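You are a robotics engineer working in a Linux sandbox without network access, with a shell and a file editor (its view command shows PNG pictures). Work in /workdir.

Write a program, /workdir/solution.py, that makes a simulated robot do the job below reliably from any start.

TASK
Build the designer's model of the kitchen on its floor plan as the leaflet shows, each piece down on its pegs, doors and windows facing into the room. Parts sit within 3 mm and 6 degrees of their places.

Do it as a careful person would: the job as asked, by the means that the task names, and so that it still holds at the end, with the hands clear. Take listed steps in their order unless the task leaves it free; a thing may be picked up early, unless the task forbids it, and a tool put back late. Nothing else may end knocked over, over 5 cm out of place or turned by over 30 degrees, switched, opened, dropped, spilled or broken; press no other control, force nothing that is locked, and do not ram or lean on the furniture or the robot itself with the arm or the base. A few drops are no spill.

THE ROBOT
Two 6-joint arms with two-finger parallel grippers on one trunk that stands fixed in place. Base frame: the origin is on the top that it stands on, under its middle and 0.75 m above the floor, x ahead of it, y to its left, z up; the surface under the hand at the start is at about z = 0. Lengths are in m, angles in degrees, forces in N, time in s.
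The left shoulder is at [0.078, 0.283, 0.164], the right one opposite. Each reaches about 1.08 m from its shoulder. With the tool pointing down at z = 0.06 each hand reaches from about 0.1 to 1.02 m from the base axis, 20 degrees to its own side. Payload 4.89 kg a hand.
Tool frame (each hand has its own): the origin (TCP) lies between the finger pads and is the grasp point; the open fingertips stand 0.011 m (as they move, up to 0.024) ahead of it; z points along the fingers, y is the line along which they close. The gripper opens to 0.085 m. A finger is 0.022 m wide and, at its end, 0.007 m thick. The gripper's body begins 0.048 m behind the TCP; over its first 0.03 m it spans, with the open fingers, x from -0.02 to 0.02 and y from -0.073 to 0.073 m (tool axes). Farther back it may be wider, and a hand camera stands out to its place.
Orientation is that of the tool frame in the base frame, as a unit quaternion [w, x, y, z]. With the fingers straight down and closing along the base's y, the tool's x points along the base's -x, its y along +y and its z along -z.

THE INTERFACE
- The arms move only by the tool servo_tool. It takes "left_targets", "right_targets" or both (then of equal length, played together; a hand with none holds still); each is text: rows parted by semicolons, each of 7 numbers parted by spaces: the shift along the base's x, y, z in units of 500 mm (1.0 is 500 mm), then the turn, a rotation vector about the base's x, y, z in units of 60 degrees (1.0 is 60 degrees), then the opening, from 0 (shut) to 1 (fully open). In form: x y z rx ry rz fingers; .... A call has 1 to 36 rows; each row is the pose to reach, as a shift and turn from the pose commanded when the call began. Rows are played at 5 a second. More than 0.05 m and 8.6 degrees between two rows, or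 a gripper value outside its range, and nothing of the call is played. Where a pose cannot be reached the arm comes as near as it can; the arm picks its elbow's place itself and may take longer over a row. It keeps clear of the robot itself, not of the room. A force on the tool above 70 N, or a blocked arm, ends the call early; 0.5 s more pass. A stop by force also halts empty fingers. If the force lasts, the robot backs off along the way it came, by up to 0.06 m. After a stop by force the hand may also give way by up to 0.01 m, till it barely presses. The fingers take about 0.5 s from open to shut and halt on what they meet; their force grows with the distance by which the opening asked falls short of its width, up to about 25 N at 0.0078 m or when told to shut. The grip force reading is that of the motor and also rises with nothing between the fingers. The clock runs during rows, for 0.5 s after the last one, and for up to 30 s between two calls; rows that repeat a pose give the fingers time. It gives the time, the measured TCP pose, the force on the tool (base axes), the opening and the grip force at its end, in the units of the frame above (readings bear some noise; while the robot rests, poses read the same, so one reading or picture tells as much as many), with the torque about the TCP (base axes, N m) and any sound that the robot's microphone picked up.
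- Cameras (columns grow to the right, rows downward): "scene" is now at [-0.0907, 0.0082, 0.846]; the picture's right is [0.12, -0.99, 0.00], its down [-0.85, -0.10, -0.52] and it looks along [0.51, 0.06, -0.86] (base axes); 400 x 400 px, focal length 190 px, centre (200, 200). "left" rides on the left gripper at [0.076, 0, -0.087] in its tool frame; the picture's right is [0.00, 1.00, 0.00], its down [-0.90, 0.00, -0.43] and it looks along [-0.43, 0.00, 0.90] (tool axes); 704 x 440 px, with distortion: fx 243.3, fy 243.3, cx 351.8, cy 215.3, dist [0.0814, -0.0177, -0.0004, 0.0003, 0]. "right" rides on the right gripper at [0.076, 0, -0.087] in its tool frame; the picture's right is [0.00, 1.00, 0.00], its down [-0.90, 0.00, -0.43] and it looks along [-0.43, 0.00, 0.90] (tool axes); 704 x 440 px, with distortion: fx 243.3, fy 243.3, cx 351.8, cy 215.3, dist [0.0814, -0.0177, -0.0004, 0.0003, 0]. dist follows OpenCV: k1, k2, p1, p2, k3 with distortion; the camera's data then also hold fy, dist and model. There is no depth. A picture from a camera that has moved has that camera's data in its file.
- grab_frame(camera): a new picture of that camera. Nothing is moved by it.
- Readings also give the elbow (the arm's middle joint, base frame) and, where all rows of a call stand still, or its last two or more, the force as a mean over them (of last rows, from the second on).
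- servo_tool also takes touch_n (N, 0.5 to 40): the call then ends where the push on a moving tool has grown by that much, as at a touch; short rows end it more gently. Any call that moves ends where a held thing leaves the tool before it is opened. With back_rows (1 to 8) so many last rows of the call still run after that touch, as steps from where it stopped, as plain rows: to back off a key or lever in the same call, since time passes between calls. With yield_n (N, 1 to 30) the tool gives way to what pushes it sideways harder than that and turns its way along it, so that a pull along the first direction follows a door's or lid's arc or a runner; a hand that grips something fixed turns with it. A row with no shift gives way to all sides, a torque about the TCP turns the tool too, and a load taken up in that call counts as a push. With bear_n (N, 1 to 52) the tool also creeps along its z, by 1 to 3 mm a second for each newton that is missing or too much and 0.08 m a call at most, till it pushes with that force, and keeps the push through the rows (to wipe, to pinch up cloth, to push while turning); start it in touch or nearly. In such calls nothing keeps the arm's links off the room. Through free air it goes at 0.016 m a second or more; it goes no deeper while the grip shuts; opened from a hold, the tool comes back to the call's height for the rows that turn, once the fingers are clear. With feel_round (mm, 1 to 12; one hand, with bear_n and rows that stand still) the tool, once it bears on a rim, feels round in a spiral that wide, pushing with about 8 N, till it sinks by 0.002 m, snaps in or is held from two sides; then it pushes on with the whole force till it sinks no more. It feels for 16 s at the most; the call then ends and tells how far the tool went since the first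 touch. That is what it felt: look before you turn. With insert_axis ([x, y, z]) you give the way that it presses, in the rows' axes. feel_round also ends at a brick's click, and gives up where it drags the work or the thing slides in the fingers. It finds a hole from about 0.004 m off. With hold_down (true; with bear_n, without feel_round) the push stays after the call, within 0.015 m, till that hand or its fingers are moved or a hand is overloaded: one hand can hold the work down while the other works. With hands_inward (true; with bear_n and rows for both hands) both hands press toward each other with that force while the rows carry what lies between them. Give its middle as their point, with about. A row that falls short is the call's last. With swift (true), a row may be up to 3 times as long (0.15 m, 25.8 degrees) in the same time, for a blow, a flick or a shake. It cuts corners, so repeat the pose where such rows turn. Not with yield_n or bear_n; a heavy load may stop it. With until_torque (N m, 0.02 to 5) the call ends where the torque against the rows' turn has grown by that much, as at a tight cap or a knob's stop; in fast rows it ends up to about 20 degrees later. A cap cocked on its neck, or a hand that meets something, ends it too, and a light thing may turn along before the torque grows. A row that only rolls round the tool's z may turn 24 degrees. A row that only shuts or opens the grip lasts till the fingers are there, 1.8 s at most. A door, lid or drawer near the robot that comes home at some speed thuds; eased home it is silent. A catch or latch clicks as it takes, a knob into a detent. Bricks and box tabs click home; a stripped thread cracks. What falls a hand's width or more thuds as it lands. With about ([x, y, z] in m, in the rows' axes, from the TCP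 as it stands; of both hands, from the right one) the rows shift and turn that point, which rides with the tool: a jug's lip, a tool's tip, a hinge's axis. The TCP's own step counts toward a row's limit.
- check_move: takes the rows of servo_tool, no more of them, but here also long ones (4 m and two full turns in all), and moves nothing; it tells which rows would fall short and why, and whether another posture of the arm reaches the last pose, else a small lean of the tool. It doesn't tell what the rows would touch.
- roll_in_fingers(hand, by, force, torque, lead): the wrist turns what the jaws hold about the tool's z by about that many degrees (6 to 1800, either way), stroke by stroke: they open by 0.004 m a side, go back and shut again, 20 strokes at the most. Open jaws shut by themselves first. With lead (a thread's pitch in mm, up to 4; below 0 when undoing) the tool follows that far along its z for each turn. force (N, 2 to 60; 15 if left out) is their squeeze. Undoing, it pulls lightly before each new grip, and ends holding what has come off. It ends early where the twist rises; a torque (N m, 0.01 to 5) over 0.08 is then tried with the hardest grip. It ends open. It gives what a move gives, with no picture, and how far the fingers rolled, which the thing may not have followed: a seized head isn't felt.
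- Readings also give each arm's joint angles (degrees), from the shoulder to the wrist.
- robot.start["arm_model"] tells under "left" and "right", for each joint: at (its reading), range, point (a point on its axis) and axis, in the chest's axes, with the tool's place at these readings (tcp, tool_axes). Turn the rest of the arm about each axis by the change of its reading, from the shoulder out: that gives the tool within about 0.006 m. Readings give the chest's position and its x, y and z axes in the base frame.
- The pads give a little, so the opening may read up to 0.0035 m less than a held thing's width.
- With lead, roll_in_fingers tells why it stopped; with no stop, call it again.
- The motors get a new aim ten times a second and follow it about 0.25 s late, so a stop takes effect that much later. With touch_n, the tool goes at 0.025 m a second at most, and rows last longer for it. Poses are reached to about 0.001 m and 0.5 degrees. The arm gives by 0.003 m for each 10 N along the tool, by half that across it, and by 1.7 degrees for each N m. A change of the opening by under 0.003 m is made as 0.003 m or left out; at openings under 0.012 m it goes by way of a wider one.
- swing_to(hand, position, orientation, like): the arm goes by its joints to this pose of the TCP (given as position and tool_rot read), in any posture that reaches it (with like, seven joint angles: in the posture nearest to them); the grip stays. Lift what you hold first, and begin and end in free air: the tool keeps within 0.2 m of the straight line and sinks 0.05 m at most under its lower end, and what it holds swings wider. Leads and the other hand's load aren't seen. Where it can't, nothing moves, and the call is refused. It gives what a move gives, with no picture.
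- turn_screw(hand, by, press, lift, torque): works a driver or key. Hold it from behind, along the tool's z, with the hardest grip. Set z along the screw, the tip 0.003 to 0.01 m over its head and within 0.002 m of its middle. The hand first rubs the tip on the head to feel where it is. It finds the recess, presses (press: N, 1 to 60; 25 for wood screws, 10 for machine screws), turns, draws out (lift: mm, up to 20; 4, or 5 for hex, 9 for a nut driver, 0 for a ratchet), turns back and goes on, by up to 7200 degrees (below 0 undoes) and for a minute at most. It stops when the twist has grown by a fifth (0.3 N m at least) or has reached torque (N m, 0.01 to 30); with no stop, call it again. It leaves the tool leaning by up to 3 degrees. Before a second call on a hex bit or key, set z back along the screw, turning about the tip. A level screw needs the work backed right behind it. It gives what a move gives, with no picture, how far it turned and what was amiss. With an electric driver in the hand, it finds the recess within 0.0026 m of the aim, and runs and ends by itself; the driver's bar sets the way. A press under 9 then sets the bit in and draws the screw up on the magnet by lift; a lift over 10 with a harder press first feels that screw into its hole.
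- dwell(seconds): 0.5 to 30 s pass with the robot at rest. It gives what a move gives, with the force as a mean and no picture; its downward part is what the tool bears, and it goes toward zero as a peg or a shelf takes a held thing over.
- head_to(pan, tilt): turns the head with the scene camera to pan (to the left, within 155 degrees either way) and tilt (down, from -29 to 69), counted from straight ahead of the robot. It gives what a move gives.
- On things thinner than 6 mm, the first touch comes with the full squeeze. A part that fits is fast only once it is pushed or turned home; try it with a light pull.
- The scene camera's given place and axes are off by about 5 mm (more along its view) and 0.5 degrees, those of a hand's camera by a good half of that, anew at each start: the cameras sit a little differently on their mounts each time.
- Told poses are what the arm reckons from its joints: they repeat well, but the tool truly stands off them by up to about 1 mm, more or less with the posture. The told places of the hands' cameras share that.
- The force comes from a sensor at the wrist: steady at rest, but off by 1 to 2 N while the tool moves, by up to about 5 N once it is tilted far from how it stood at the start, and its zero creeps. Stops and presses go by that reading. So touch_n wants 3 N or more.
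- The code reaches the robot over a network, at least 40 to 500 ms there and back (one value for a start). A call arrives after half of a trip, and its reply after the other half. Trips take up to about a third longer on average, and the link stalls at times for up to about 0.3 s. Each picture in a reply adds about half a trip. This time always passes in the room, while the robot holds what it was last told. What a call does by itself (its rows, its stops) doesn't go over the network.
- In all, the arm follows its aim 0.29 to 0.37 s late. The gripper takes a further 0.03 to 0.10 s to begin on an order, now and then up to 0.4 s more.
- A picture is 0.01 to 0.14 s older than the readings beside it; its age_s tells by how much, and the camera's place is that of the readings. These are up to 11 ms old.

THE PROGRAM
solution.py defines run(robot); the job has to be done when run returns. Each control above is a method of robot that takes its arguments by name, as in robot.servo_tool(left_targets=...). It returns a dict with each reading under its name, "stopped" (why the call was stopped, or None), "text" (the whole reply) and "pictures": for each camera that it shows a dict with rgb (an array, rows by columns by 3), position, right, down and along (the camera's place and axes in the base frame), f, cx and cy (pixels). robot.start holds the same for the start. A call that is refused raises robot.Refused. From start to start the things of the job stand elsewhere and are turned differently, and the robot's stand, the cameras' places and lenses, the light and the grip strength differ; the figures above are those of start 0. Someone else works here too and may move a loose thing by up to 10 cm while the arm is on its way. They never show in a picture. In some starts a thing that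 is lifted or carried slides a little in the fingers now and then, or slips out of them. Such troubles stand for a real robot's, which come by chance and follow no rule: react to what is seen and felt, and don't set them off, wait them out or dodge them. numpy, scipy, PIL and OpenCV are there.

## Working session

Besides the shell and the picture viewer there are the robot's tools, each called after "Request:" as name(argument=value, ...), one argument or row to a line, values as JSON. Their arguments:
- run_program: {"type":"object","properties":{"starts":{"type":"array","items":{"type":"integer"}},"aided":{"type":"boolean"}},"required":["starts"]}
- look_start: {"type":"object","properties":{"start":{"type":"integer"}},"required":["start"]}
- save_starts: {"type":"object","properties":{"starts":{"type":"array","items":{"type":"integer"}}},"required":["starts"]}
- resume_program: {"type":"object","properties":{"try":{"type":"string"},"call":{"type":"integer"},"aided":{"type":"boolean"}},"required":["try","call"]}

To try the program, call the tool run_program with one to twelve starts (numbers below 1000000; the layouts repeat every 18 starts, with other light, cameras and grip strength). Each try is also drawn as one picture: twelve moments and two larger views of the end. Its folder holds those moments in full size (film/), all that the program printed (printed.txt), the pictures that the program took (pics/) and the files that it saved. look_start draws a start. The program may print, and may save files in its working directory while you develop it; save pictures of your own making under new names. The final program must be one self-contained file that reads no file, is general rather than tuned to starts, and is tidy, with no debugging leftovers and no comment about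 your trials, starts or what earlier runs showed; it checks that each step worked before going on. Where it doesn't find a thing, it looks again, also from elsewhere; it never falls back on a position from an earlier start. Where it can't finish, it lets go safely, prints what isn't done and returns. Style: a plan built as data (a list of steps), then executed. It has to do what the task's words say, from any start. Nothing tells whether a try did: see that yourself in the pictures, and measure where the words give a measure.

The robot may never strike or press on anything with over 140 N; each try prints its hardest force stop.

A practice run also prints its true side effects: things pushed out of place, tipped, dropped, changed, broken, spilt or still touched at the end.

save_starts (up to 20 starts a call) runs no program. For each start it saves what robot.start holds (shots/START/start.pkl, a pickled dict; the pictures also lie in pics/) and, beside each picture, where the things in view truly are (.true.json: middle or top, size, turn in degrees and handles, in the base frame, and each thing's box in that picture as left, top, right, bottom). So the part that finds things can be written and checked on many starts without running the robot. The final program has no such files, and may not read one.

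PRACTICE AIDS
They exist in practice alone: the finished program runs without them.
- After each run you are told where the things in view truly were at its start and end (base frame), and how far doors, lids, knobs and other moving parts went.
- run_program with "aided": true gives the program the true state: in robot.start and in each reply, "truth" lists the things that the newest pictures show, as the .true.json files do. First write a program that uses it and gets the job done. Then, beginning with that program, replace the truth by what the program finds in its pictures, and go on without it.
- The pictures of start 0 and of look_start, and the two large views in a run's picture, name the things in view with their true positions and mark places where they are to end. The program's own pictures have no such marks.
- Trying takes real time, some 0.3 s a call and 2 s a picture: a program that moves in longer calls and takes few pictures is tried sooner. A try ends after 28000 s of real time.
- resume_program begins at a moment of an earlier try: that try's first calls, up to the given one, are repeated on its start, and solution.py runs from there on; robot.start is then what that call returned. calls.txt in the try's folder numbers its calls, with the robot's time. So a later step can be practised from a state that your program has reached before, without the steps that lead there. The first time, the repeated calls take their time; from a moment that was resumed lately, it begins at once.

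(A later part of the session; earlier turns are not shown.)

```bash
cd /workdir/dev; cat m_hand.py m_work.py
```

```text
# ----------------------------------------------------------------------------
# Taking pieces and putting them down
# ----------------------------------------------------------------------------

FIRST_LIFT, OVER_PEGS, ON_PEGS, HOME, SECOND_LOOK = np.array([12, 8, 2.5, -1.2, 30]) * MM
# Where the pushes aim beside the place, in mm; before each group the load is looked at anew from higher up.
NUDGES = (((0, 0),), ((0, 0), (1, 0), (-1, 0)), ((0, 0), (0, 1), (0, -1)))


@dataclass(eq=False)
class Load:
    """A piece in a hand."""
    piece: Piece
    transfer: Transfer
    hold: np.ndarray         # the piece's pose in the tool's frame

    def fit(self, views, tool, others):
        """Fit the piece as it was held, unless the views show it clearly better slid or tipped in the fingers."""
        about, across = self.transfer.grip.contact, np.abs(self.hold[1, :3]) > 0.7
        loose = np.r_[~across, across]

        def fit_from(slide, doubt, radii):
            start = nudged(tool @ self.hold @ pose(about), slide) @ pose(-about)
            doubts = np.where(loose, doubt, np.repeat([1, 0.4], 3)) * np.repeat([MM, 1], 3)
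            return fit_pose(self.piece.kind.outline, views, start, doubts, radii, others, about)

        held = fit_from(np.zeros(6), 1.5, (3, 2, 1.5, 1.5))
        if held.even_share > 0.85:
            return held
        slides = np.diag(np.repeat([5 * MM, 6], 3))[loose]
        slid = max((fit_from(slide, 4, (7, 4, 2.5, 1.5, 1.5)) for slide in (np.zeros(6), *slides, *-slides)),
                   key=lambda fit: fit.even_share)
        return slid if slid.even_share > held.even_share + 0.2 / len(views) else held


def is_seated(kind, frame, place):
    """Whether a piece at a pose has its holes down over the pegs of a place."""
    misses = apply(frame, kind.hole_points) - apply(place, kind.hole_points)
    return np.linalg.norm(misses[:, :2], axis=1).max() < 4 * MM and np.abs(misses[:, 2]).max() < 3.3 * MM


class Handler(Finder):
    def __init__(self, robot):
        super().__init__(robot)
        self.shunned = []        # the arms and tool poses of grips that have failed
        self.restaged = []       # the pieces that have been moved to a better place

    def plan(self, piece, grips, goals, focus):
        """The best transfer of a piece to one of the goals for which the arms find their ways, or None."""
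        things, shunned = self.site.things(piece), list(self.shunned)
        for transfer in itertools.islice(transfers(piece, grips, goals, self.arms, things, focus, shunned), 12):
            arm, grip, tool = transfer.arm, transfer.grip, transfer.tool_at(piece)
            laden = Room(arm, things, transfer.park, piece.kind.solid.at(inv(grip.tool)), grip.width)
            if (self.gets_to(arm, self.room(arm).above(tool), transfer.park)
                    and laden.way(shifted(tool, FIRST_LIFT * Z), laden.above(transfer.goal @ grip.tool)) is not None):
                return transfer
            shunned.append((arm, tool))
        return None

    def approach(self, piece, transfer):
        """Bring the open hand over a piece, and see on the way that it is still there."""
        arm, site = transfer.arm, self.site
        self.make_way(arm, transfer.park)
        arm.opening, room = transfer.opening, self.room(arm)
        hover = room.above(transfer.tool_at(piece))
        high = shifted(hover, (SAFE_HEIGHT - hover[2, 3]) * Z)
        if high[2, 3] > hover[2, 3] + 0.03 and room.passable(hover, high):
            self.go(arm, high)
            site.note(arm.look())
            arm.move(self.room(arm).above(transfer.tool_at(piece)))
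        else:
            self.go(arm, hover)
        site.note(arm.look())
        arm.line_up(transfer.tool_at(piece), 0.2)

    def pick(self, piece, transfer):
        self.approach(piece, transfer)
        arm, grip, site, tool = transfer.arm, transfer.grip, self.site, transfer.tool_at(piece)
        try:
            if not hand_fits(tool, (grip.width, transfer.opening), site.things(piece)) or arm.falls_short(tool):
                raise Trouble(f"the fingers don't get to the {piece.kind.name}")
            arm.creep(tool, 0.025)
            arm.set_opening(0)
            if not -4.5 * MM < arm.width - grip.width < 2 * MM:
                arm.set_opening(transfer.opening)
                raise Trouble(f"the grip on the {piece.kind.name} is amiss")
        except Trouble:
            self.shunned.append((arm, tool))
            site.doubt(piece)
            raise
        site.take(piece)
        arm.load = Load(piece, transfer, inv(grip.tool))
        arm.move(shifted(arm.aim, FIRST_LIFT * Z), 0.1)

    def station(self, arm, goal):
        """A tool pose that holds the load near its goal, yet well clear of all things."""
        room, tool = self.room(arm), goal @ inv(arm.load.hold)
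        asides = sorted(itertools.product((0, -9 * MM, 9 * MM), repeat=2), key=np.linalg.norm)
        for rise, (x, y) in itertools.product(np.arange(16 * MM, 0.2, 4 * MM), asides):
            trial = shifted(tool, self.site.floor[:3, :3] @ (x, y, rise))
            if room.clear(trial, 4 * MM, 9 * MM):
                return trial
        raise Trouble(f"there is no room for the {arm.load.piece.kind.name}")

    def watch(self, arm, goal):
        """Bring the other hand's camera to where it sees the load from the side; returns whether it got there."""
        other, kind, home = arm.other, arm.load.piece.kind, goal @ inv(arm.load.hold)
        points, normals = face_points(kind, shifted(goal, OVER_PEGS * Z), (X, Y, -X, -Y))
        rooms = [self.room(other, tool) for tool in (home, shifted(arm.aim, 0.04 * Z))]
        vantages = self.room(other).vantages(points, normals, self.site.sights() + arm.body(home)[0],
                                             np.array([0.13, 0.17, 0.22]) + kind.half.max() / 2, [apply(home, CAMERA_AT)])
        for tool in itertools.islice((tool for tool in vantages if all(room.clear(tool) for room in rooms)), 12):
            if self.way(other, tool) is not None:
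                self.go(other, tool)
                return True
        return False

    def sight_load(self, arm, watched, earlier=None):
        """Where the load is beside the model, by its hand's camera and, if watched, by the other's.

        An earlier picture by the same camera shows the load alike, but before another background.
        """
        load, site, views = arm.load, self.site, [arm.look()]
        tool = site.register(views[0], arm.cargo.at(arm.tool), True) @ arm.tool
        if earlier:
            earlier.camera = views[0].camera
            views.append(earlier)
        if watched:
            views.append(arm.other.look())
            site.register(views[-1], arm.cargo.at(arm.tool), False)
        fit = load.fit(views, tool, site.sights())
        if fit.count and fit.share < 0.4:
            raise Trouble(f"the {load.piece.kind.name} doesn't show in the hand")
        load.hold = inv(tool) @ fit.pose
        return fit

    def push(self, arm, home):
        """Push the load down over its pegs; returns False if it stands on them."""
        free = arm.force[2]
        for height in ON_PEGS, HOME:
            end = shifted(home, height * Z)
            if arm.play(arm.between(arm.aim, end, MM, 1) + [end]):
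                raise Trouble(f"the {arm.side} arm was stopped over the pegs")
            if height == ON_PEGS and arm.force[2] - free > 3.5:
                return False
        return True

    def seat(self, arm, step):
        """Bring the load over its pegs and push it down on them; returns its pose on the floor plan."""
        site, kind, watched = self.site, step.kind, False
        place = step.pose @ flat_pose(0, 0, 0, 30 * round(yaw_of(inv(site.floor) @ arm.load.transfer.goal) / 30))

        def home_by(fit, nudge=(0, 0)):
            return site.floor @ pose(np.r_[nudge, 0] * MM) @ place @ inv(fit.pose) @ arm.tool

        for group, nudges in enumerate(NUDGES):
            self.rise(arm)
            station = self.station(arm, site.floor @ place)
            self.go(arm, shifted(station, SECOND_LOOK * Z))
            earlier = arm.look()
            arm.move(station, 0.3)
            if not watched and (group or kind.racked):
                watched = self.watch(arm, site.floor @ place)
            home = home_by(self.sight_load(arm, watched, earlier))
            arm.line_up(home, 0.1)
            if arm.play(arm.between(arm.aim, shifted(home, OVER_PEGS * Z), 4 * MM, 1) + [shifted(home, OVER_PEGS * Z)],
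                        touch_n=TOUCH):
                continue
            for nudge in nudges:
                home = home_by(self.sight_load(arm, watched), nudge)
                arm.move(shifted(home, OVER_PEGS * Z), 0.05)
                if self.push(arm, home) and is_seated(kind, self.sight_load(arm, watched).pose, site.floor @ place):
                    return place
                arm.move(shifted(home, (OVER_PEGS + MM) * Z), 0.1)
        raise Trouble(f"the {kind.name} doesn't go on its pegs")

    def let_go(self, arm):
        load, arm.load = arm.load, None
        arm.set_opening(load.transfer.release)

    def set_down(self, arm, goal):
        """Put the load down on the bare table."""
        piece = arm.load.piece
        self.go(arm, self.station(arm, goal))
        arm.load.hold = inv(arm.tool) @ arm.load.fit([arm.look()], arm.tool, self.site.sights()).pose
        tool = goal @ inv(arm.load.hold)
        arm.line_up(tool, 0.2)
        arm.play(arm.between(arm.aim, shifted(tool, -6 * MM * Z), 1.5 * MM, 1), touch_n=3)
        self.let_go(arm)
        piece.pose, piece.level, piece.faced = goal, True, piece.faced and not piece.tumbled
        self.site.doubt(piece)
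        self.rise(arm)

    def put_aside(self, arm):
        """Put the load down on a bare place, with the same side up."""
        load, site = arm.load, self.site
        self.rise(arm)
        held = Piece(load.piece.kind, arm.tool @ load.hold)
        attitude = turn(180 * X if held.up[2] < 0 else 90 * np.cross(held.up, Z))
        widths, room = (arm.width, load.transfer.release), self.room(arm)
        for goal in site.resting_places(held, attitude):
            tool = goal @ inv(load.hold)
            if hand_fits(tool, widths, room.things) and room.reaches(tool) and self.way(arm, room.above(tool)) is not None:
                return self.set_down(arm, goal)
        raise Trouble(f"there is no place to put the {held.kind.name}")

    def restage(self, piece):
        """Move a piece to a bare place and, if it lies, tip it toward upright; returns whether that could be done."""
        grips = grips_for(piece.kind, tuple(piece.up))
        if piece.up[2] > 0:
            options = [(np.eye(3), grips), (np.eye(3), corner_grips(piece.kind))]
        else:
            options = [(attitude, grips) for attitude in tips_toward_upright(piece)]
        for attitude, grips in options:
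            goals = self.site.resting_places(piece, attitude)
            transfer = goals and self.plan(piece, grips, goals, goals[0][:3, 3])
            if transfer:
                self.pick(piece, transfer)
                self.set_down(transfer.arm, transfer.goal)
                return True
        return False


# ----------------------------------------------------------------------------
# Carrying out the plan
# ----------------------------------------------------------------------------

TRIES, POOR_GRIP = 9, -0.2


class Builder(Handler):
    def mend(self):
        """After a trouble: note what has dropped, empty the hands, lift them clear and find what has moved."""
        site = self.site
        for arm in self.arms:
            if arm.dropped:
                piece = Piece(arm.load.piece.kind, arm.tool @ arm.load.hold, tumbled=True)
                arm.load = None
                site.lose(piece)
            self.rise(arm)
        for arm in self.arms:
            if arm.load and not arm.load.piece.kind.racked:
                self.make_way(arm, arm.load.transfer.park)
                self.put_aside(arm)
        if site.floor_lost and not self.holder:
            site.find_floor(self.look_over(patch_round(site.floor[:3, 3], 0.15, 0.02), 3))
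        if site.lost and not self.holder:
            self.find_pieces()

    @property
    def holder(self):
        return next((arm for arm in self.arms if arm.load), None)

    def fetch(self, step):
        """Take the piece for a step, or do the next thing that has to come before that."""
        site, kind = self.site, step.kind
        if kind not in [piece.kind for piece in site.loose] or not all(piece.sure for piece in site.loose):
            self.find_pieces()
        pieces = [piece for piece in site.loose if piece.kind is kind or site.on_plate(piece.middle)]
        if not any(piece.kind is kind for piece in pieces):
            raise Trouble(f"the {kind.name} can't be found")
        piece = min(pieces, key=lambda piece: (piece.kind is kind, np.linalg.norm(piece.middle - site.floor[:3, 3])))
        self.face(piece)
        transfer = None
        if piece.kind is kind and piece.up[2] > 0:
            goals = [site.floor @ step.pose @ flat_pose(0, 0, 0, yaw) for yaw in kind.free_turns]
            transfer = self.plan(piece, grips_for(kind, tuple(Z)), goals, site.floor[:3, 3])
        if transfer and (kind.racked or piece in self.restaged
                         or piece.faced and transfer.grip.merit(kind, (piece.pose, transfer.goal)) > POOR_GRIP):
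            self.pick(piece, transfer)
        elif self.restage(piece):
            self.restaged.append(piece)
        elif transfer:
            self.pick(piece, transfer)
        else:
            self.shunned = []
            site.doubt(piece)
            raise Trouble(f"the {piece.kind.name} can't be taken")

    def stands(self, step, views):
        """Whether views, and more of them if need be, show a step's piece down on its pegs."""
        site, kind, views = self.site, step.kind, list(views)
        others = model_outline(tuple(done for done in site.built if done is not step)).solid.at(site.floor)
        place = site.floor @ step.pose
        for looks_left in 2, 1, 0:
            fit = fit_pose(kind.outline, views, place, np.repeat([2 * MM, 1.5], 3), (5, 3, 2, 1.5), others, kind.middle)
            if fit.merit > 0.42 and is_seated(kind, fit.pose, place):
                return True
            if looks_left:
                points, normals = face_points(kind, place, (X, Y, Z, -X, -Y))
                views.append(self.look_at(points, normals, NEAR_LOOKS, views, others + site.leaflet))
                site.register(views[-1], Boxes(), False)
        return False

    def undo(self, step):
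        """Count a step as open again, and its piece as lost."""
        site = self.site
        site.built = tuple(done for done in site.built if done is not step)
        site.lose(Piece(step.kind, site.floor @ step.pose @ pose(PEG * MM * Z), tumbled=True))

    def place(self, arm, step):
        """Seat the load, let go of it and see that it stays."""
        site = self.site
        self.seat(arm, step)
        self.let_go(arm)
        site.built += (step,)
        self.rise(arm)
        view = arm.look()
        site.register(view, Boxes(), True)
        if not self.stands(step, [view]):
            self.undo(step)
            raise Trouble(f"the {step.kind.name} isn't down on its pegs")

    def carry_out(self, step):
        self.shunned, self.restaged = [], []
        for _ in range(TRIES):
            try:
                self.mend()
                if step not in self.site.built and not self.holder:
                    self.fetch(step)
                if self.holder:
                    self.place(self.holder, step)
            except (Trouble, self.robot.Refused) as trouble:
                print(f"At the {step.kind.name}: {trouble}.")
            if step in self.site.built:
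                return
        raise GivingUp(f"the {step.kind.name} isn't in its place")

    def inspect(self):
        """Look the whole model over, and open the steps again whose pieces have left their places."""
        site = self.site
        views = self.look_over(patch_round(site.floor[:3, 3], 0.12, 0.06), 3)
        for view in views:
            site.register(view, Boxes(), view is views[0])
        for step in site.built:
            if not step.kind.pegs and not self.stands(step, views):
                self.undo(step)

    def finish(self):
        """Put down what a hand still holds, and take both hands away."""
        for arm in self.arms:
            with contextlib.suppress(Trouble, self.robot.Refused):
                if arm.load and not arm.dropped:
                    self.put_aside(arm)
            with contextlib.suppress(Trouble, self.robot.Refused):
                if arm.load and not arm.dropped:
                    arm.play(arm.between(arm.aim, shifted(arm.aim, -arm.aim[2, 3] * Z), 3 * MM, 1), touch_n=3)
            with contextlib.suppress(Trouble, self.robot.Refused):
                if arm.load:
                    self.let_go(arm)
                self.rise(arm)
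        for arm in self.arms:
            with contextlib.suppress(Trouble, self.robot.Refused):
                self.make_way(arm, arm.other.parks[0])


def run(robot):
    builder = Builder(robot)
    try:
        builder.survey()
        for step in PLAN:
            builder.carry_out(step)
        builder.inspect()
        for step in PLAN:
            builder.carry_out(step)
    except (GivingUp, Trouble, robot.Refused) as reason:
        print(f"Stopped: {reason}.")
    if builder.site:
        builder.finish()
    undone = [step.kind.name for step in PLAN if not builder.site or step not in builder.site.built]
    print(f"Not in place: {', '.join(undone)}." if undone else "The kitchen is built.")
```

```bash
cd /workdir/dev; cat m_find.py m_site.py
```

```text
# ----------------------------------------------------------------------------
# Looking
# ----------------------------------------------------------------------------

NEAR_LOOKS, WIDE_LOOKS = (0.15, 0.19, 0.24, 0.3), (0.24, 0.3, 0.36)


class GivingUp(Exception):
    """The job can't be finished."""


def survey_poses(arm):
    """Poses from which an arm sees the plate at several yaws, and those for its side of the table."""
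    side = arm.inward
    over_plate = [tool_pose((0.34, 0, 0.28), 0, 10 * Y), tool_pose((0.33, -0.02 * side, 0.19), -90 * side),
                  tool_pose((0.33, 0.02 * side, 0.19), 90 * side), tool_pose((0.27, -0.03 * side, 0.24), 180)]
    along_side = []
    for x, yaw, lean, z in ((0.25, 90, 25, 0.27), (0.42, 90, 25, 0.28), (0.58, 90, 25, 0.31),
                            (0.54, 0, 25, 0.32), (0.45, -90, 0, 0.27), (0.25, -90, 0, 0.26)):
        y = 0.268 * x - 0.297 - WRIST_BEHIND_TCP * np.sin(np.radians(lean))
        along_side.append(tool_pose((x, side * y, z), side * yaw, -side * lean * X))
    return over_plate, along_side


def face_points(kind, frame, normals):
    """Points spread over some sides of a piece at a pose, with their normals."""
    spread = np.array(list(itertools.product((-0.9, 0, 0.9), repeat=2)))
    points = [kind.middle + normal * (kind.half + 0.5 * MM) + np.insert(part, np.abs(normal).argmax(), 0) * kind.half
              for normal in normals for part in spread]
    return apply(frame, points), np.repeat(normals, len(spread), axis=0) @ frame[:3, :3].T


def patch_round(spot, reach, height):
    """Points of a level square round a spot."""
    steps = np.linspace(-reach, reach, 5)
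    return spot * [1, 1, 0] + [(x, y, height) for x in steps for y in steps]


class Finder(Mover):
    def survey(self):
        """Find the plate, the leaflet and the pieces."""
        for arm in self.arms:
            arm.move(shifted(arm.aim, (0.33 - arm.aim[2, 3]) * Z))
        self.arms[1].move(tool_pose((0.5, 0.33, 0.33), 0))
        views = []
        for arm in self.arms:
            floor, plate_views = self.study_plate(arm)
            views += plate_views
            for tool in survey_poses(arm)[1]:
                arm.move(tool)
                views.append(arm.look())
        self.site = Site(floor, find_leaflet(views, floor), views)
        self.site.detect(TABLE_SPAN, False)

    def study_plate(self, arm):
        """Look at the plate from several yaws, which also tells how the arm's camera sits on its mount."""
        for shift in (0, 0, 0), (0.03, 0, 0.05), (-0.03, 0, 0.09):
            views = []
            for tool in survey_poses(arm)[0]:
                arm.move(shifted(tool, shift))
                views.append(arm.look())
            floor, mount, share = calibrate(views, spot_plate(views))
            if share > 0.6:
                arm.mount = mount
                for view in views:
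                    view.camera = nudged(view.told, mount)
                return floor, views
        raise GivingUp("the floor plan can't be found")

    def look_at(self, points, normals, distances, earlier, blockers):
        """A picture of points that face along normals, from a good place away from those of earlier ones."""
        site, eyes = self.site, [view.eye for view in earlier]
        arms = sorted(self.arms, key=lambda arm: np.linalg.norm(arm.shoulder - points.mean(0)), reverse=len(eyes) == 3)
        for arm in arms:
            for park in arm.other.parks:
                vantages = self.room(arm, park).vantages(points, normals, blockers, distances, eyes, site.headroom())
                for tool in itertools.islice(vantages, 5):
                    if self.gets_to(arm, tool, park):
                        self.make_way(arm, park)
                        self.go(arm, tool)
                        view = arm.look()
                        site.note(view)
                        return view
        raise Trouble("there is no place to look from")

    def look_over(self, points, count):
        views = []
        for _ in range(count):
            views.append(self.look_at(points, Z, WIDE_LOOKS, views, self.site.sights()))
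        return views

    def examine(self, piece):
        """Look closely at an unsure find, and keep or drop it."""
        site, views = self.site, []
        points, normals = face_points(piece.kind, piece.pose, (X, Y, Z, -X, -Y, -Z))
        while len(views) < 2 or len(views) < 3 and abs(piece.share - LEAST_SHARE) < 0.06:
            views.append(self.look_at(points, normals, NEAR_LOOKS, views, site.sights(piece)))
            if len(views) > 1:
                fit_loose(piece, views, site.sights(piece))
        piece.sure = piece.share > LEAST_SHARE
        if not piece.sure:
            site.loose.remove(piece)
            site.phantoms.append(piece)

    def verify(self):
        for piece in itertools.islice(iter(self.site.next_unsure, None), len(PLAN)):
            self.examine(piece)

    def search(self, spot):
        """Look round a spot for the missing pieces, however they lie."""
        site, views = self.site, []
        while site.missing() and len(views) < 4:
            for _ in range(2):
                views.append(self.look_at(patch_round(spot, 0.09, 0.03), Z, WIDE_LOOKS, views, site.sights()))
            site.detect(span_round(spot, 0.22), True)
            self.verify()

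    def find_pieces(self):
        """Look till the places of all loose pieces are known: where they were last, then all over the table."""
        site, searched = self.site, []

        def search_at(spots):
            for spot in spots:
                if site.missing() and all(np.linalg.norm((spot - former)[:2]) > 0.15 for former in searched):
                    searched.append(spot)
                    self.search(spot)

        site.phantoms = []
        self.verify()
        search_at([piece.middle for piece in site.lost])
        if site.missing():
            site.detect(TABLE_SPAN, True)
            self.verify()
            search_at(site.blind_spots(self.arms))
        site.lost, site.doubtful = [], []

    def face(self, piece):
        """Look at a piece till it is clear which way round it lies, or five looks have not told."""
        site, views = self.site, []
        while not piece.faced:
            face_piece(piece, site.views, site.sights(piece))
            if piece.faced or len(views) == 5:
                return
            points, normals = [], []
            for frame, face in itertools.product(lookalikes(piece), telling_faces(piece)):
                marked = face.points[face.pattern > 0.2]
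                marked = marked[np.linspace(0, len(marked) - 1, 12).astype(int)] + MM * face.normal
                points += list(apply(frame, marked))
                normals += [frame[:3, :3] @ face.normal] * len(marked)
            views.append(self.look_at(np.array(points), np.array(normals), NEAR_LOOKS[:3], views, site.sights()))


# ----------------------------------------------------------------------------
# What stands on the table
# ----------------------------------------------------------------------------

PLATE = Boxes.spanning((*PLATE_SPAN, 0, PLATE_TOP))
PLATE_PEGS = Boxes.spanning((*PLATE_SPAN, PLATE_TOP, PLATE_TOP + PEG))
TABLE_SPAN, TABLE_EDGE = (-0.2, 0.8, -0.66, 0.66), -0.1
MOST_VIEWS = 50


@functools.lru_cache(maxsize=None)
def model_outline(built):
    """The plate, the footprints that are still bare, and the pieces of the steps that are done."""
    bare = [step.footprint for step in PLAN if step.at[2] == PLATE_TOP and step not in built]
    plate = plate_outline(bare)
    plate.solid = PLATE
    return sum((step.kind.outline.at(step.pose) for step in built), plate)


class Site:
    def __init__(self, floor, leaflet, views):
        self.floor, self.leaflet, self.views = floor, LEAFLET_SOLID.at(leaflet), views
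        self.built, self.loose, self.bare_racks = (), [], Boxes()
        self.doubtful = []       # weak finds, which may be worth a closer look
        self.phantoms = []       # finds that a closer look proved false
        self.lost = []           # pieces that have gone from where they were
        self.alarms = []         # the kinds that seemed to have moved, and from where
        self.floor_lost = False

    @property
    def model(self):
        return model_outline(self.built)

    def sights(self, but=None):
        """What may hide something from a camera."""
        return self.leaflet + self.model.solid.at(self.floor) + solid_of(p for p in self.loose if p is not but)

    def things(self, but=None):
        """What an arm has to keep clear of."""
        racks = sum((piece.rack for piece in self.loose), self.bare_racks)
        return self.sights(but) + racks + PLATE_PEGS.at(self.floor) + HEAD_POST

    def missing(self):
        """The kinds of the pieces that are neither built nor known to lie somewhere."""
        kinds = [step.kind for step in PLAN if step not in self.built]
        for piece in self.loose:
            kinds.remove(piece.kind)
        return kinds

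    def on_plate(self, point):
        return PLATE.at(self.floor).distances(point * [1, 1, 0]).min() < 10 * MM

    def may_be(self, piece):
        """Whether a find is a new one, and stands where there is room for it."""
        model = sum((step.kind.blocks.at(step.pose) for step in self.built), PLATE).at(self.floor)
        return (piece.middle[0] > TABLE_EDGE and piece.fits_among(self.loose)
                and not piece.overlaps(self.leaflet + model + HEAD_POST)
                and not any(false.kind is piece.kind and np.linalg.norm(false.middle - piece.middle) < 12 * MM
                            for false in self.phantoms))

    def candidates(self, kind, grid, lying):
        """Where the views suggest a piece of a kind: as it is laid out or, with lying, in any other way."""
        rests = [(RACK_TOP * kind.racked, np.eye(3))]
        if lying:
            rests += itertools.product((0, (PLATE_TOP + 2) * MM), (np.eye(3), turn(90 * X), turn(90 * Y)))
        former = [piece for piece in self.lost if piece.kind is kind]
        fallen, found = any(piece.tumbled for piece in former), []
        for index, (level, attitude) in enumerate(rests):
            pieces = [Piece(kind, frame, level=index == 0, tumbled=fallen or index > 0)
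                      for frame in guesses(kind, self.views, grid, level, attitude)]
            pieces = [p for p in pieces if self.may_be(p) and (level > RACK_TOP) == self.on_plate(p.middle)]
            found += pieces[:5 if lying else 14]
        things = self.things() + BOUNDS
        for piece in former:
            for drop in np.arange(0, piece.solid.corners()[..., 2].min() + 2 * MM, 4 * MM):
                under = Piece(kind, shifted(piece.pose, -drop * Z), level=False, tumbled=piece.tumbled)
                if under.solid.gap(things) < 4 * MM and self.may_be(under):
                    found.append(under)
        return found

    def detect(self, span, lying):
        """Look through the views for the missing pieces in a span of the table."""
        grid, wanted = grid_over(*span), self.missing()
        candidates = [piece for kind in dict.fromkeys(wanted) for piece in self.candidates(kind, grid, lying)]
        chosen, self.doubtful = choose_pieces(candidates, wanted, self.views, self.sights(), self.may_be)
        for piece in chosen:
            piece.sure = piece.share > SURE_SHARE
        self.loose += chosen

    def next_unsure(self):
        """The tallest find that wants a closer look, else the best weak one of a missing kind; or None."""
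        unsure = [piece for piece in self.loose if not piece.sure]
        if unsure:
            return max(unsure, key=lambda piece: piece.middle[2])
        for piece in self.doubtful:
            if piece.share > 0.5 and piece.kind in self.missing() and self.may_be(piece):
                self.loose.append(piece)
                return piece
        return None

    def headroom(self):
        """The height over which a hand can meet no piece whose place is still unknown."""
        kinds = self.missing() + [piece.kind for piece in self.loose if not piece.sure]
        return max((kind.size[2] * MM + 0.035 for kind in kinds), default=0.0)

    def take(self, piece):
        self.loose = [other for other in self.loose if other is not piece]
        self.bare_racks += piece.rack

    def lose(self, piece):
        """Give up what was known of a piece's place, and the views that still show it there."""
        self.take(piece)
        self.lost.append(piece)
        self.views = []

    def doubt(self, piece):
        """Keep a piece's place only as a guess, which fresh views have to bear out."""
        self.lose(piece)
        self.loose.append(piece)
        piece.sure = False

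    def note(self, view):
        """Keep a view, and let it confirm and sharpen the poses of the loose pieces near it."""
        def near(piece, reach):
            return piece.sure and np.linalg.norm(piece.middle - view.eye) < reach and nearest_views([view], piece.middle, 1)

        excused = [kind for kind, eye in self.alarms if np.linalg.norm(eye - view.eye) < 0.02]
        moved = [piece for piece in self.loose
                 if piece.kind not in excused and near(piece, 0.34) and has_moved(piece, view, self.sights(piece))]
        for piece in moved:
            self.alarms.append((piece.kind, view.eye))
            self.lose(piece)
        self.views = self.views[1 - MOST_VIEWS:] + [view]
        if moved:
            raise Trouble(f"the {moved[0].kind.name} isn't where it was")
        for piece in self.loose:
            if near(piece, 0.27):
                fit_loose(piece, self.views, self.sights(piece))

    def fit_model(self, views, floor, cargo=Boxes()):
        others = cargo.grown(2 * MM) + self.leaflet + solid_of(self.loose)
        return fit_pose(self.model, views, floor, (3 * MM, 3 * MM, MM, 0.2, 0.2, 1), (6, 4, 2.5, 1.5, 1.5), others)

    def register(self, view, cargo, follow):
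        """Move a view's camera to where the model says that it is; with follow, move the model first.

        Returns the move.
        """
        fit = self.fit_model([view], self.floor, cargo)
        self.floor_lost = fit.share < 0.5
        if self.floor_lost:
            raise Trouble("the floor plan isn't where it was")
        if follow:
            self.floor = flat_pose(*fit.pose[:2, 3], 0, yaw_of(fit.pose))
        move = self.floor @ inv(fit.pose)
        view.camera = move @ view.camera
        return move

    def find_floor(self, views):
        """Find the plate again, near where it was."""
        size = np.ptp(np.reshape(PLATE_SPAN, (2, 2)), axis=1)
        places = spot_tops(views, grid_over(*span_round(self.floor[:3, 3], 0.34)), PLATE_TOP * MM, *size, 6)
        places = [place @ flat_pose(0, 0, 0, 180 * (place[:3, 0] @ self.floor[:3, 0] < 0)) for place in places]
        fit = max((self.fit_model(views, place) for place in [self.floor, *places]), key=lambda fit: fit.share)
        self.floor, self.floor_lost = flat_pose(*fit.pose[:2, 3], 0, yaw_of(fit.pose)), fit.share < 0.5

    def blind_spots(self, arms):
        """Bare places on the table, those that the views show least first."""
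        spots = np.array([(x, y, 0.02) for x in np.arange(0, 0.76, 0.05) for y in np.arange(-0.6, 0.61, 0.05)])
        spots = spots[np.min([np.linalg.norm(spots[:, :2] - arm.shoulder[:2], axis=1) for arm in arms], axis=0) > 0.12]
        spots = spots[self.things().distances(spots + 0.01 * Z).min(0) > 0]
        seen = sum((view.shows(view.project(spots)) * ~self.sights().hide(view.eye, spots)
                    / ((spots - view.eye) ** 2).sum(1) for view in self.views), np.zeros(len(spots)))
        return spots[np.argsort(seen)]

    def resting_places(self, piece, attitude):
        """Poses for a piece in an attitude, on bare places near it that leave room for the fingers."""
        half = np.abs(attitude @ piece.kind.half)
        spots = np.array([(x, y, 0) for x in np.arange(0.2, 0.7, 0.025) for y in np.arange(-0.5, 0.51, 0.025)])
        room = self.things(piece).distances(spots + 10 * MM * Z).min(0) - np.hypot(*half[:2])
        awkward = np.linalg.norm(spots - piece.middle, axis=1) + 5 * np.maximum(0.045 - room, 0) + 0.2 * (spots[:, 0] < 0.27)
        resting = pose(half[2] * Z, attitude) @ pose(-piece.kind.middle)
        best = [spots[k] for k in np.argsort(awkward) if room[k] > 0.012][:16:4]
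        return [flat_pose(*spot, yaw) @ resting for spot in best for yaw in range(0, 360, 30)]
```

```bash
cd /workdir/dev; cat m_detect.py m_grip.py m_face.py
```

```text
# ----------------------------------------------------------------------------
# Finding the pieces
# ----------------------------------------------------------------------------

SURE_SHARE, LEAST_SHARE = 0.72, 0.58
RACK_TOP = 8 * MM


@dataclass(eq=False)
class Piece:
    kind: Kind
    pose: np.ndarray
    share: float = 0.0       # how much of its outline the pictures bore out
    sure: bool = False       # whether it is known to be there
    level: bool = True       # whether it rests flat on the table or on its strip
    tumbled: bool = False    # whether it may have any side up
    faced: bool = False      # whether its pose is known to be the right one of those that look alike

    @property
    def solid(self):
        return self.kind.solid.at(self.pose)

    @property
    def middle(self):
        return apply(self.pose, self.kind.middle)

    @property
    def up(self):
        """The axis of its own that points most nearly up."""
        axis = np.abs(self.pose[2, :3]).argmax()
        return np.sign(self.pose[2, axis]) * np.eye(3)[axis]

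    @property
    def rack(self):
        """The peg strip that it stands on, if any."""
        if not self.kind.racked or self.tumbled or self.pose[2, 3] < RACK_TOP / 2:
            return Boxes()
        x, y = (127, 26) if self.kind.size[0] > self.kind.size[1] else (26, 127)
        return Boxes.spanning((-x, x, -y, y, -RACK_TOP / MM, PEG)).at(self.pose)

    def overlaps(self, solid):
        return self.kind.blocks.at(self.pose).gap(solid) < -2.5 * MM

    def fits_among(self, pieces):
        return not any(self.overlaps(other.solid) or self.overlaps(other.rack.widened(-8 * MM)) for other in pieces)


def solid_of(pieces):
    return sum((piece.solid for piece in pieces), Boxes())


def spot_tops(views, grid, height, width, depth, count):
    """Likely poses of a level rectangle of a size in mm at a height."""
    edges, found = edge_field(views, height, grid), []
    for yaw in np.arange(0, 180, 2 if max(width, depth) > 100 else 4):
        laid = Turned(edges, grid, yaw)
        sides = laid.sides(-width / 2, width / 2, -depth / 2, depth / 2)
        scores = sum(sides) / 8 + functools.reduce(np.minimum, sides) / 2
        rows, columns = np.nonzero((scores > 0.08) & (scores == cv2.dilate(scores, np.ones((5, 5)))))
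        for k in np.argsort(-scores[rows, columns])[:count]:
            found.append((scores[rows[k], columns[k]], laid.place(rows[k], columns[k])))
    kept = []
    for _, place in sorted(found, key=lambda item: -item[0]):
        if len(kept) < count and all(np.linalg.norm(place[:2, 3] - other[:2, 3]) > 8 * MM for other in kept):
            kept.append(place)
    return kept


def guesses(kind, views, grid, level, attitude=np.eye(3), count=30):
    """Where a piece of a kind may be, resting in an attitude on a level."""
    width, depth, height = np.abs(attitude @ kind.size)
    resting = pose((level + height * MM / 2) * Z, attitude) @ pose(-kind.middle)
    return [place @ resting for place in spot_tops(views, grid, level + height * MM, width, depth, count)]


def span_round(point, reach):
    return np.repeat(point[:2], 2) + [-reach, reach, -reach, reach]


def nearest_views(views, point, count):
    showing = [view for view in views if view.shows(view.project(point[None]))[0]]
    return sorted(showing, key=lambda view: np.linalg.norm(view.eye - point))[:count]


def is_speckled(piece, views, others):
    face, spreads = Face(piece.kind, Z * np.sign(piece.pose[2, 2] + 0.5)), []
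    for view in nearest_views(views, piece.middle, 3):
        colours, shown, _ = face.picture(piece.pose, view, others)
        if shown.mean() > 0.3:
            spreads.append(np.median(np.abs(band_passed(colours.mean(2), shown))[shown]))
    return bool(spreads) and np.median(spreads) > 0.018


def settle(piece):
    """Lay a piece flat on the table if it seems to be very nearly so."""
    up, height = piece.pose[:3, :3] @ piece.up, abs(piece.up @ piece.kind.half)
    if up[2] > np.cos(np.radians(3)) and abs(piece.middle[2] - height) < 2.5 * MM:
        axes = turn(np.degrees(np.cross(up, Z))) @ piece.pose[:3, :3]
        piece.pose, piece.level = pose((*piece.middle[:2], height), axes) @ pose(-piece.kind.middle), True


def fit_loose(piece, views, others):
    """Move a piece to where the views show it, and rate the fit."""
    kind, upright = piece.kind, np.abs(piece.up)
    free = np.r_[1 - upright, upright] + 1e-3 if piece.level else 1
    fit = fit_pose(kind.outline, nearest_views(views, piece.middle, 7), piece.pose,
                   np.repeat([3 * MM, 4], 3) * free, (5, 3, 2, 1.5)[piece.level:], others, kind.middle)
    piece.pose, piece.share = fit.pose, fit.merit
    if kind.speckled is not None and not piece.sure and is_speckled(piece, views, others) != kind.speckled:
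        piece.share /= 2
    if not piece.level:
        settle(piece)


def choose_pieces(candidates, wanted, views, known, may_be):
    """The candidates that fit best and don't overlap, one for each wanted kind; and the rest, the best first."""
    chosen = []
    for _ in range(3):
        for piece in candidates:
            fit_loose(piece, views, known + solid_of(other for other in chosen if not piece.overlaps(other.solid)))
        candidates = [piece for piece in candidates if piece.share > 0.4 and may_be(piece)]
        candidates.sort(key=lambda piece: -piece.share)
        chosen, open_kinds = [], list(wanted)
        for piece in candidates:
            if piece.share > LEAST_SHARE and piece.kind in open_kinds and piece.fits_among(chosen):
                chosen.append(piece)
                open_kinds.remove(piece.kind)
    return chosen, [piece for piece in candidates if piece not in chosen]


def has_moved(piece, view, others):
    """Whether a view shows that a piece isn't in its place, or shows it clearly better somewhere near."""
    def glance(frame, radii):
        return fit_pose(piece.kind.outline, [view], frame, (2 * MM, 2 * MM, MM, 0.2, 0.2, 2), radii, others,
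                        piece.kind.middle)

    here = glance(piece.pose, (3, 2, 1.5))
    if here.count < 20 or here.share > SURE_SHARE:
        return False
    places = guesses(piece.kind, [view], grid_over(*span_round(piece.middle, 0.18)), piece.pose[2, 3], count=12)
    places = [place for place in places if piece.up[2] > 0 and not Piece(piece.kind, place).overlaps(others)]
    rivals = [glance(place, (4, 2.5, 1.5)) for place in places[:6]]
    return here.share < 0.3 or any(rival.merit > here.share + 0.13 for rival in rivals
                                   if np.linalg.norm(rival.pose[:2, 3] - here.pose[:2, 3]) > 4 * MM)


# ----------------------------------------------------------------------------
# Grips
# ----------------------------------------------------------------------------

WIDEST_GRIP = 0.0795
DEPTHS = np.array([0.5, 1.7, 2.8, 4, 5.4, 6.5, 8, 10, 12.5, 15, 18, 21, 25, 30]) * MM
LEANS = (0, 12, -12, 22, -22, 33, -33, 45, -45, 57, -57)
PAD = np.array([(x, 0, -back) for x in range(-10, 11, 2) for back in range(1, 37, 2)]) * MM
# How far the open pads stand off the piece, how far the fingers keep from other things, and the cost of that.
SPACINGS = ((8 * MM, 6 * MM, 0.0), (5 * MM, 4 * MM, 0.15), (3 * MM, 2.5 * MM, 0.4))
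LEAST_GAP, MOST_LEAN = 1.5 * MM, 61


@dataclass(eq=False)
class Grip:
    """A way to hold a piece, in the piece's frame."""
    tool: np.ndarray
    width: float
    contact: np.ndarray      # the middle of the area that the pads touch
    spread: float            # that area's mean radius

    def merit(self, kind, frames):
        """How good the grip is for a piece that is taken and put down in these poses."""
        leans = np.degrees(np.arccos(np.clip([-frame[2, :3] @ self.tool[:3, 2] for frame in frames], -1, 1)))
        lever = max(np.linalg.norm(frame[:2, :3] @ (self.contact - kind.middle)) for frame in frames)
        strain = 8 * kind.half.prod() * lever / self.spread / 0.003
        merit = min(self.spread, 10 * MM) / (10 * MM) - strain - lever / 0.08 - ((leans / 30) ** 2).sum() / 8
        return merit if leans.max() < MOST_LEAN else -np.inf


@functools.lru_cache(maxsize=None)
def grips_for(kind, up):
    """The grips across a piece that rests with this axis of its own pointing up."""
    up, grips = np.array(up, float), []
    lows, highs = kind.blocks.middles - kind.blocks.halves, kind.blocks.middles + kind.blocks.halves
    for closing in (*np.eye(3), *-np.eye(3)):
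        if closing @ up or 2 * abs(closing @ kind.half) > WIDEST_GRIP:
            continue
        side, axis = np.cross(closing, up), np.abs(closing).argmax()
        reach, height = abs(side @ kind.half), 2 * abs(up @ kind.half)
        offsets = [0] if kind.round and up[2] else np.arange(-(reach // 0.005), reach // 0.005 + 1) * 0.005
        for lean, offset, depth in itertools.product(LEANS, offsets, DEPTHS):
            if depth + 11 * MM * abs(np.sin(np.radians(lean))) > height - LEAST_GAP:
                continue
            along = turn(lean * closing) @ -up
            tips = pose(kind.middle + (height / 2 - depth) * up + offset * side,
                        np.column_stack([np.cross(closing, along), closing, along]))
            points = apply(tips, PAD)
            over = np.delete((points[:, None] > lows) & (points[:, None] < highs), axis, axis=2).all(2)
            if not over.any():
                continue
            low, high = lows[over.any(0), axis].min(), highs[over.any(0), axis].max()
            touched = points[(over & (lows[:, axis] < low + MM)).any(1) & (over & (highs[:, axis] > high - MM)).any(1)]
            if len(touched) >= 15:
                tips[axis, 3] = (low + high) / 2
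                grips.append(Grip(tips @ pose(-fingertip_reach(high - low) * Z), high - low, touched.mean(0),
                                  np.sqrt(touched.var(0).sum())))
    return grips


def corner_grips(kind):
    """Grips on two opposite edges of a small piece that stands: just good enough to move it to a better place."""
    width, depth, height = kind.size
    blade = Kind(kind.name, (np.hypot(width, depth), 10, height), ())
    diagonals = [flat_pose(0, 0, 0, np.degrees(np.arctan2(side * depth, width))) for side in (1, -1)]
    return [Grip(diagonal @ grip.tool, grip.width, apply(diagonal, grip.contact), grip.spread)
            for diagonal in diagonals for grip in grips_for(blade, tuple(Z)) if grip.width > 11 * MM]


@dataclass(eq=False)
class Transfer:
    """How a piece gets to a goal: the arm, its grip and openings, and where the other arm waits."""
    arm: Arm
    grip: Grip
    turn: np.ndarray         # which of the piece's equal poses the grip counts from
    goal: np.ndarray
    opening: float
    release: float
    park: np.ndarray

    def tool_at(self, piece):
        return piece.pose @ self.turn @ self.grip.tool


def hand_fits(tool, widths, things):
    """Whether the hand has room at a pose with its fingers at these widths, and on the way straight up."""
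    return (all(hand_at(tool, width).gap(things, LEAST_GAP) >= LEAST_GAP for width in widths)
            and all(hand_at(shifted(tool, rise * Z), max(widths)).gap(things, LEAST_GAP) >= LEAST_GAP
                    for rise in np.arange(0.015, 0.15, 0.015)))


def transfers(piece, grips, goals, arms, things, focus, shunned):
    """The ways to move a piece to one of the goals, which differ only in place and yaw; the best first.

    Of equal ways, that one comes first which ends with the hand's camera nearest to the focus.
    """
    kind, goals, options = piece.kind, np.array(goals), []
    turns = [flat_pose(0, 0, 0, yaw) for yaw in (range(0, 180, 30) if kind.round and piece.up[2] else (0,))]
    around = {margin: things.widened(margin - LEAST_GAP) + BOUNDS for _, margin, _ in SPACINGS}
    parks = {arm: [park for park in arm.other.parks if arm.other.posture(park).moving.gap(things) > LINK_GAP] for arm in arms}
    for grip in grips:
        offsets = np.linalg.norm((goals @ grip.tool @ np.r_[CAMERA_AT, 1])[:, :2] - focus[:2], axis=1)
        merit = grip.merit(kind, (piece.pose, goals[0])) - 0.1 * offsets.min()
        for index, arm, (standoff, margin, cost) in itertools.product(range(len(turns)), arms, SPACINGS):
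            if merit > -2 and grip.width + 2 * standoff <= FULL_OPENING + MM:
                options.append((merit - cost - 0.3 * (arm.shoulder[1] * piece.middle[1] < 0), grip, index, arm,
                                min(grip.width + 2 * standoff, FULL_OPENING), margin, tuple(np.argsort(offsets)[:24])))

    @functools.lru_cache(maxsize=None)
    def roomy_goals(grip, release, choices):
        if hand_at(grip.tool, grip.width)[2:].gap(kind.solid, 2 * MM) < 2 * MM:
            return []
        return [k for k in choices if hand_fits(goals[k] @ grip.tool, (grip.width, release), around[SPACINGS[-1][1]])]

    def works(arm, grip, frame, park):
        tool, laden = frame @ grip.tool, Room(arm, things, park, kind.solid.at(inv(grip.tool)), grip.width)
        return (laden.reaches(tool) and laden.reaches(shifted(tool, 0.035 * Z))
                and Room(arm, things, park).reaches(shifted(tool, 0.055 * Z)))

    @functools.lru_cache(maxsize=None)
    def parks_at_start(arm, grip, index):
        return [park for park in parks[arm] if works(arm, grip, piece.pose @ turns[index], park)]

    for _, grip, index, arm, opening, margin, choices in sorted(options, key=lambda option: -option[0]):
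        tool, release = piece.pose @ turns[index] @ grip.tool, min(opening, grip.width + 8 * MM)
        if (arm.posture(tool) is None
                or any(arm is former and np.allclose(tool, spoilt, atol=0.02) for former, spoilt in shunned)
                or not (hand_fits(tool, (grip.width, opening), around[margin]) and roomy_goals(grip, release, choices))):
            continue
        for k, park in itertools.product(roomy_goals(grip, release, choices), parks_at_start(arm, grip, index)):
            if works(arm, grip, goals[k], park):
                yield Transfer(arm, grip, turns[index], goals[k], opening, release, park)
                break


def tips_toward_upright(piece):
    """The attitudes that one tip of the hand can give a lying piece, those nearest to upright first."""
    def tippable(up, new_up):
        return not up @ new_up and 2 * abs(np.cross(up, new_up) @ piece.kind.half) <= WIDEST_GRIP

    ups = [up for up in (Z, X, -X, Y, -Y) if tippable(piece.up, up)]
    ups.sort(key=lambda up: (not up[2], not tippable(up, Z), abs(up @ piece.kind.half)))
    return [turn(90 * np.cross(up, Z)) for up in ups]


# ----------------------------------------------------------------------------
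# Telling a piece's sides apart by its doors, pegs and holes
# ----------------------------------------------------------------------------

FACE_CELL = 0.5 * MM
DARK, TAN = np.array([-1.0, 0, 0]), np.array([1.0, 0, -1])


def band_passed(image, shown):
    """What is left of a face's picture without its shading."""
    weight = shown.astype(np.float32)
    for _ in range(2):
        blurred, total = (cv2.GaussianBlur(layer.astype(np.float32), (0, 0), 6) for layer in (image * weight, weight))
        image = (image - blurred / np.maximum(total, 1e-3)) * weight
    return image


class Face:
    """One side of a kind of piece, with marks (x, y, width, height in mm about its middle) of a tint."""

    def __init__(self, kind, normal, marks=(), tint=DARK, lift=0.0):
        self.normal, self.tint = np.asarray(normal, float), tint
        up = Y if self.normal[2] else Z
        right = np.cross(up, self.normal)
        xs, ys = (np.arange(MM - abs(way @ kind.half), abs(way @ kind.half) - MM, FACE_CELL) for way in (right, up))
        self.middle = kind.middle + self.normal * (kind.half + lift)
        self.points = self.middle + xs[:, None] * right + ys[:, None, None] * up
        self.inset = np.minimum(abs(right @ kind.half) - np.abs(xs), abs(up @ kind.half) - np.abs(ys)[:, None])
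        self.pattern = np.zeros(self.inset.shape, np.float32)
        for x, y, width, height in np.multiply(marks, MM):
            cover_x, cover_y = (np.clip((size / 2 - np.abs(cells - at)) / FACE_CELL + 0.5, 0, min(1, size / FACE_CELL))
                                for cells, at, size in ((xs, x, width), (ys, y, height)))
            self.pattern = np.maximum(self.pattern, np.outer(cover_y, cover_x))

    def picture(self, frame, view, others):
        """The face as a view shows it, in log colours; which cells show; the cells to a pixel along each axis."""
        points = apply(frame, self.points)
        pixels = view.project(points)
        facing = unit(view.eye - points) @ frame[:3, :3] @ self.normal
        coarse = points[::4, ::4]
        hidden = others.grown(2.5 * MM).hide(view.eye, coarse.reshape(-1, 3)).reshape(coarse.shape[:2])
        shown = view.shows(pixels) & (facing > 0.15) & ~np.kron(hidden, np.ones((4, 4), bool))[:len(points), :points.shape[1]]
        if not shown.any():
            return np.zeros(points.shape), shown, None
        steps = np.stack([np.median(np.gradient(pixels, axis=axis)[shown], axis=0) for axis in (0, 1)], axis=1)
        grain = np.linalg.norm(np.linalg.pinv(steps), axis=1)
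        shown &= self.inset > FACE_CELL * 1.5 * grain.max()
        return np.log(np.maximum(view.colours(pixels), 0) + 20), shown, grain

    def evidence(self, frame, view, others):
        """Above zero if the view shows the marks on the face, below if it shows that they aren't there."""
        colours, shown, grain = self.picture(frame, view, others)
        if shown.sum() < 100:
            return 0.0
        seen = band_passed(ndimage.gaussian_filter(colours @ self.tint, 0.5 * grain), shown)
        expected = band_passed(ndimage.gaussian_filter(self.pattern, grain), shown)
        near = shown & ndimage.maximum_filter(np.abs(expected) > 0.3 * np.abs(expected).max(), 13)
        expected = (expected * near).astype(np.float32)
        agreement = cv2.matchTemplate(np.pad(seen, 3).astype(np.float32), expected, cv2.TM_CCORR).max()
        likeness = agreement / (np.linalg.norm(expected) * np.linalg.norm(seen[near]) + 1e-6)
        clearness = np.clip(np.linalg.norm(expected) / np.sqrt(grain.prod()) - 0.2, 0, 1.5)
        return (likeness - 0.47) * clearness * min(1, near.sum() / grain.prod() / 150)


@functools.lru_cache(maxsize=None)
def marked_faces(kind):
    """A kind's underside with its holes, its top if it has pegs, and its front if it has one."""
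    faces = [Face(kind, -Z, [(-x, y, 4.5, 4.5) for x, y in kind.holes])]
    if kind.pegs:
        faces.append(Face(kind, Z, [(x, y, 4, 4) for x, y in kind.pegs], TAN, PEG * MM / 2))
    if kind.front:
        faces.append(Face(kind, kind.front, [(x, y - kind.size[2] / 2, *size) for x, y, *size in kind.marks]))
    return faces


def lookalikes(piece):
    """The poses that a piece may have, given only the room that it takes."""
    kind = piece.kind
    turns = [np.eye(3)] if len(kind.free_turns) > 1 else [np.eye(3), turn(180 * Z)]
    if piece.tumbled:
        turns += [turn(180 * X) @ first for first in turns]
    return [piece.pose @ pose(kind.middle, axes) @ pose(-kind.middle) for axes in turns]


def telling_faces(piece):
    return marked_faces(piece.kind)[0 if piece.tumbled else -1:]


def face_piece(piece, views, others):
    """Give a piece the likeliest of its lookalike poses, and note whether the views leave a doubt."""
    kind, poses = piece.kind, lookalikes(piece)
    scores = np.zeros(len(poses))
    for view in nearest_views(views, piece.middle, 8) if len(poses) > 1 else ():
        fits = [fit_pose(kind.outline, [view], frame, (MM, MM, MM, 0.1, 0.1, 0.5), (2, 1.5), others) for frame in poses]
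        if max(fit.share for fit in fits) > LEAST_SHARE:
            scores += [sum(face.evidence(fit.pose, view, others) for face in telling_faces(piece))
                       + 2 * fit.share * (kind.lopsided and bool(kind.parts)) for fit in fits]
    piece.pose = poses[scores.argmax()]
    piece.faced = len(poses) == 1 or np.diff(np.sort(scores))[-1] > 0.4
    piece.scores = scores
```

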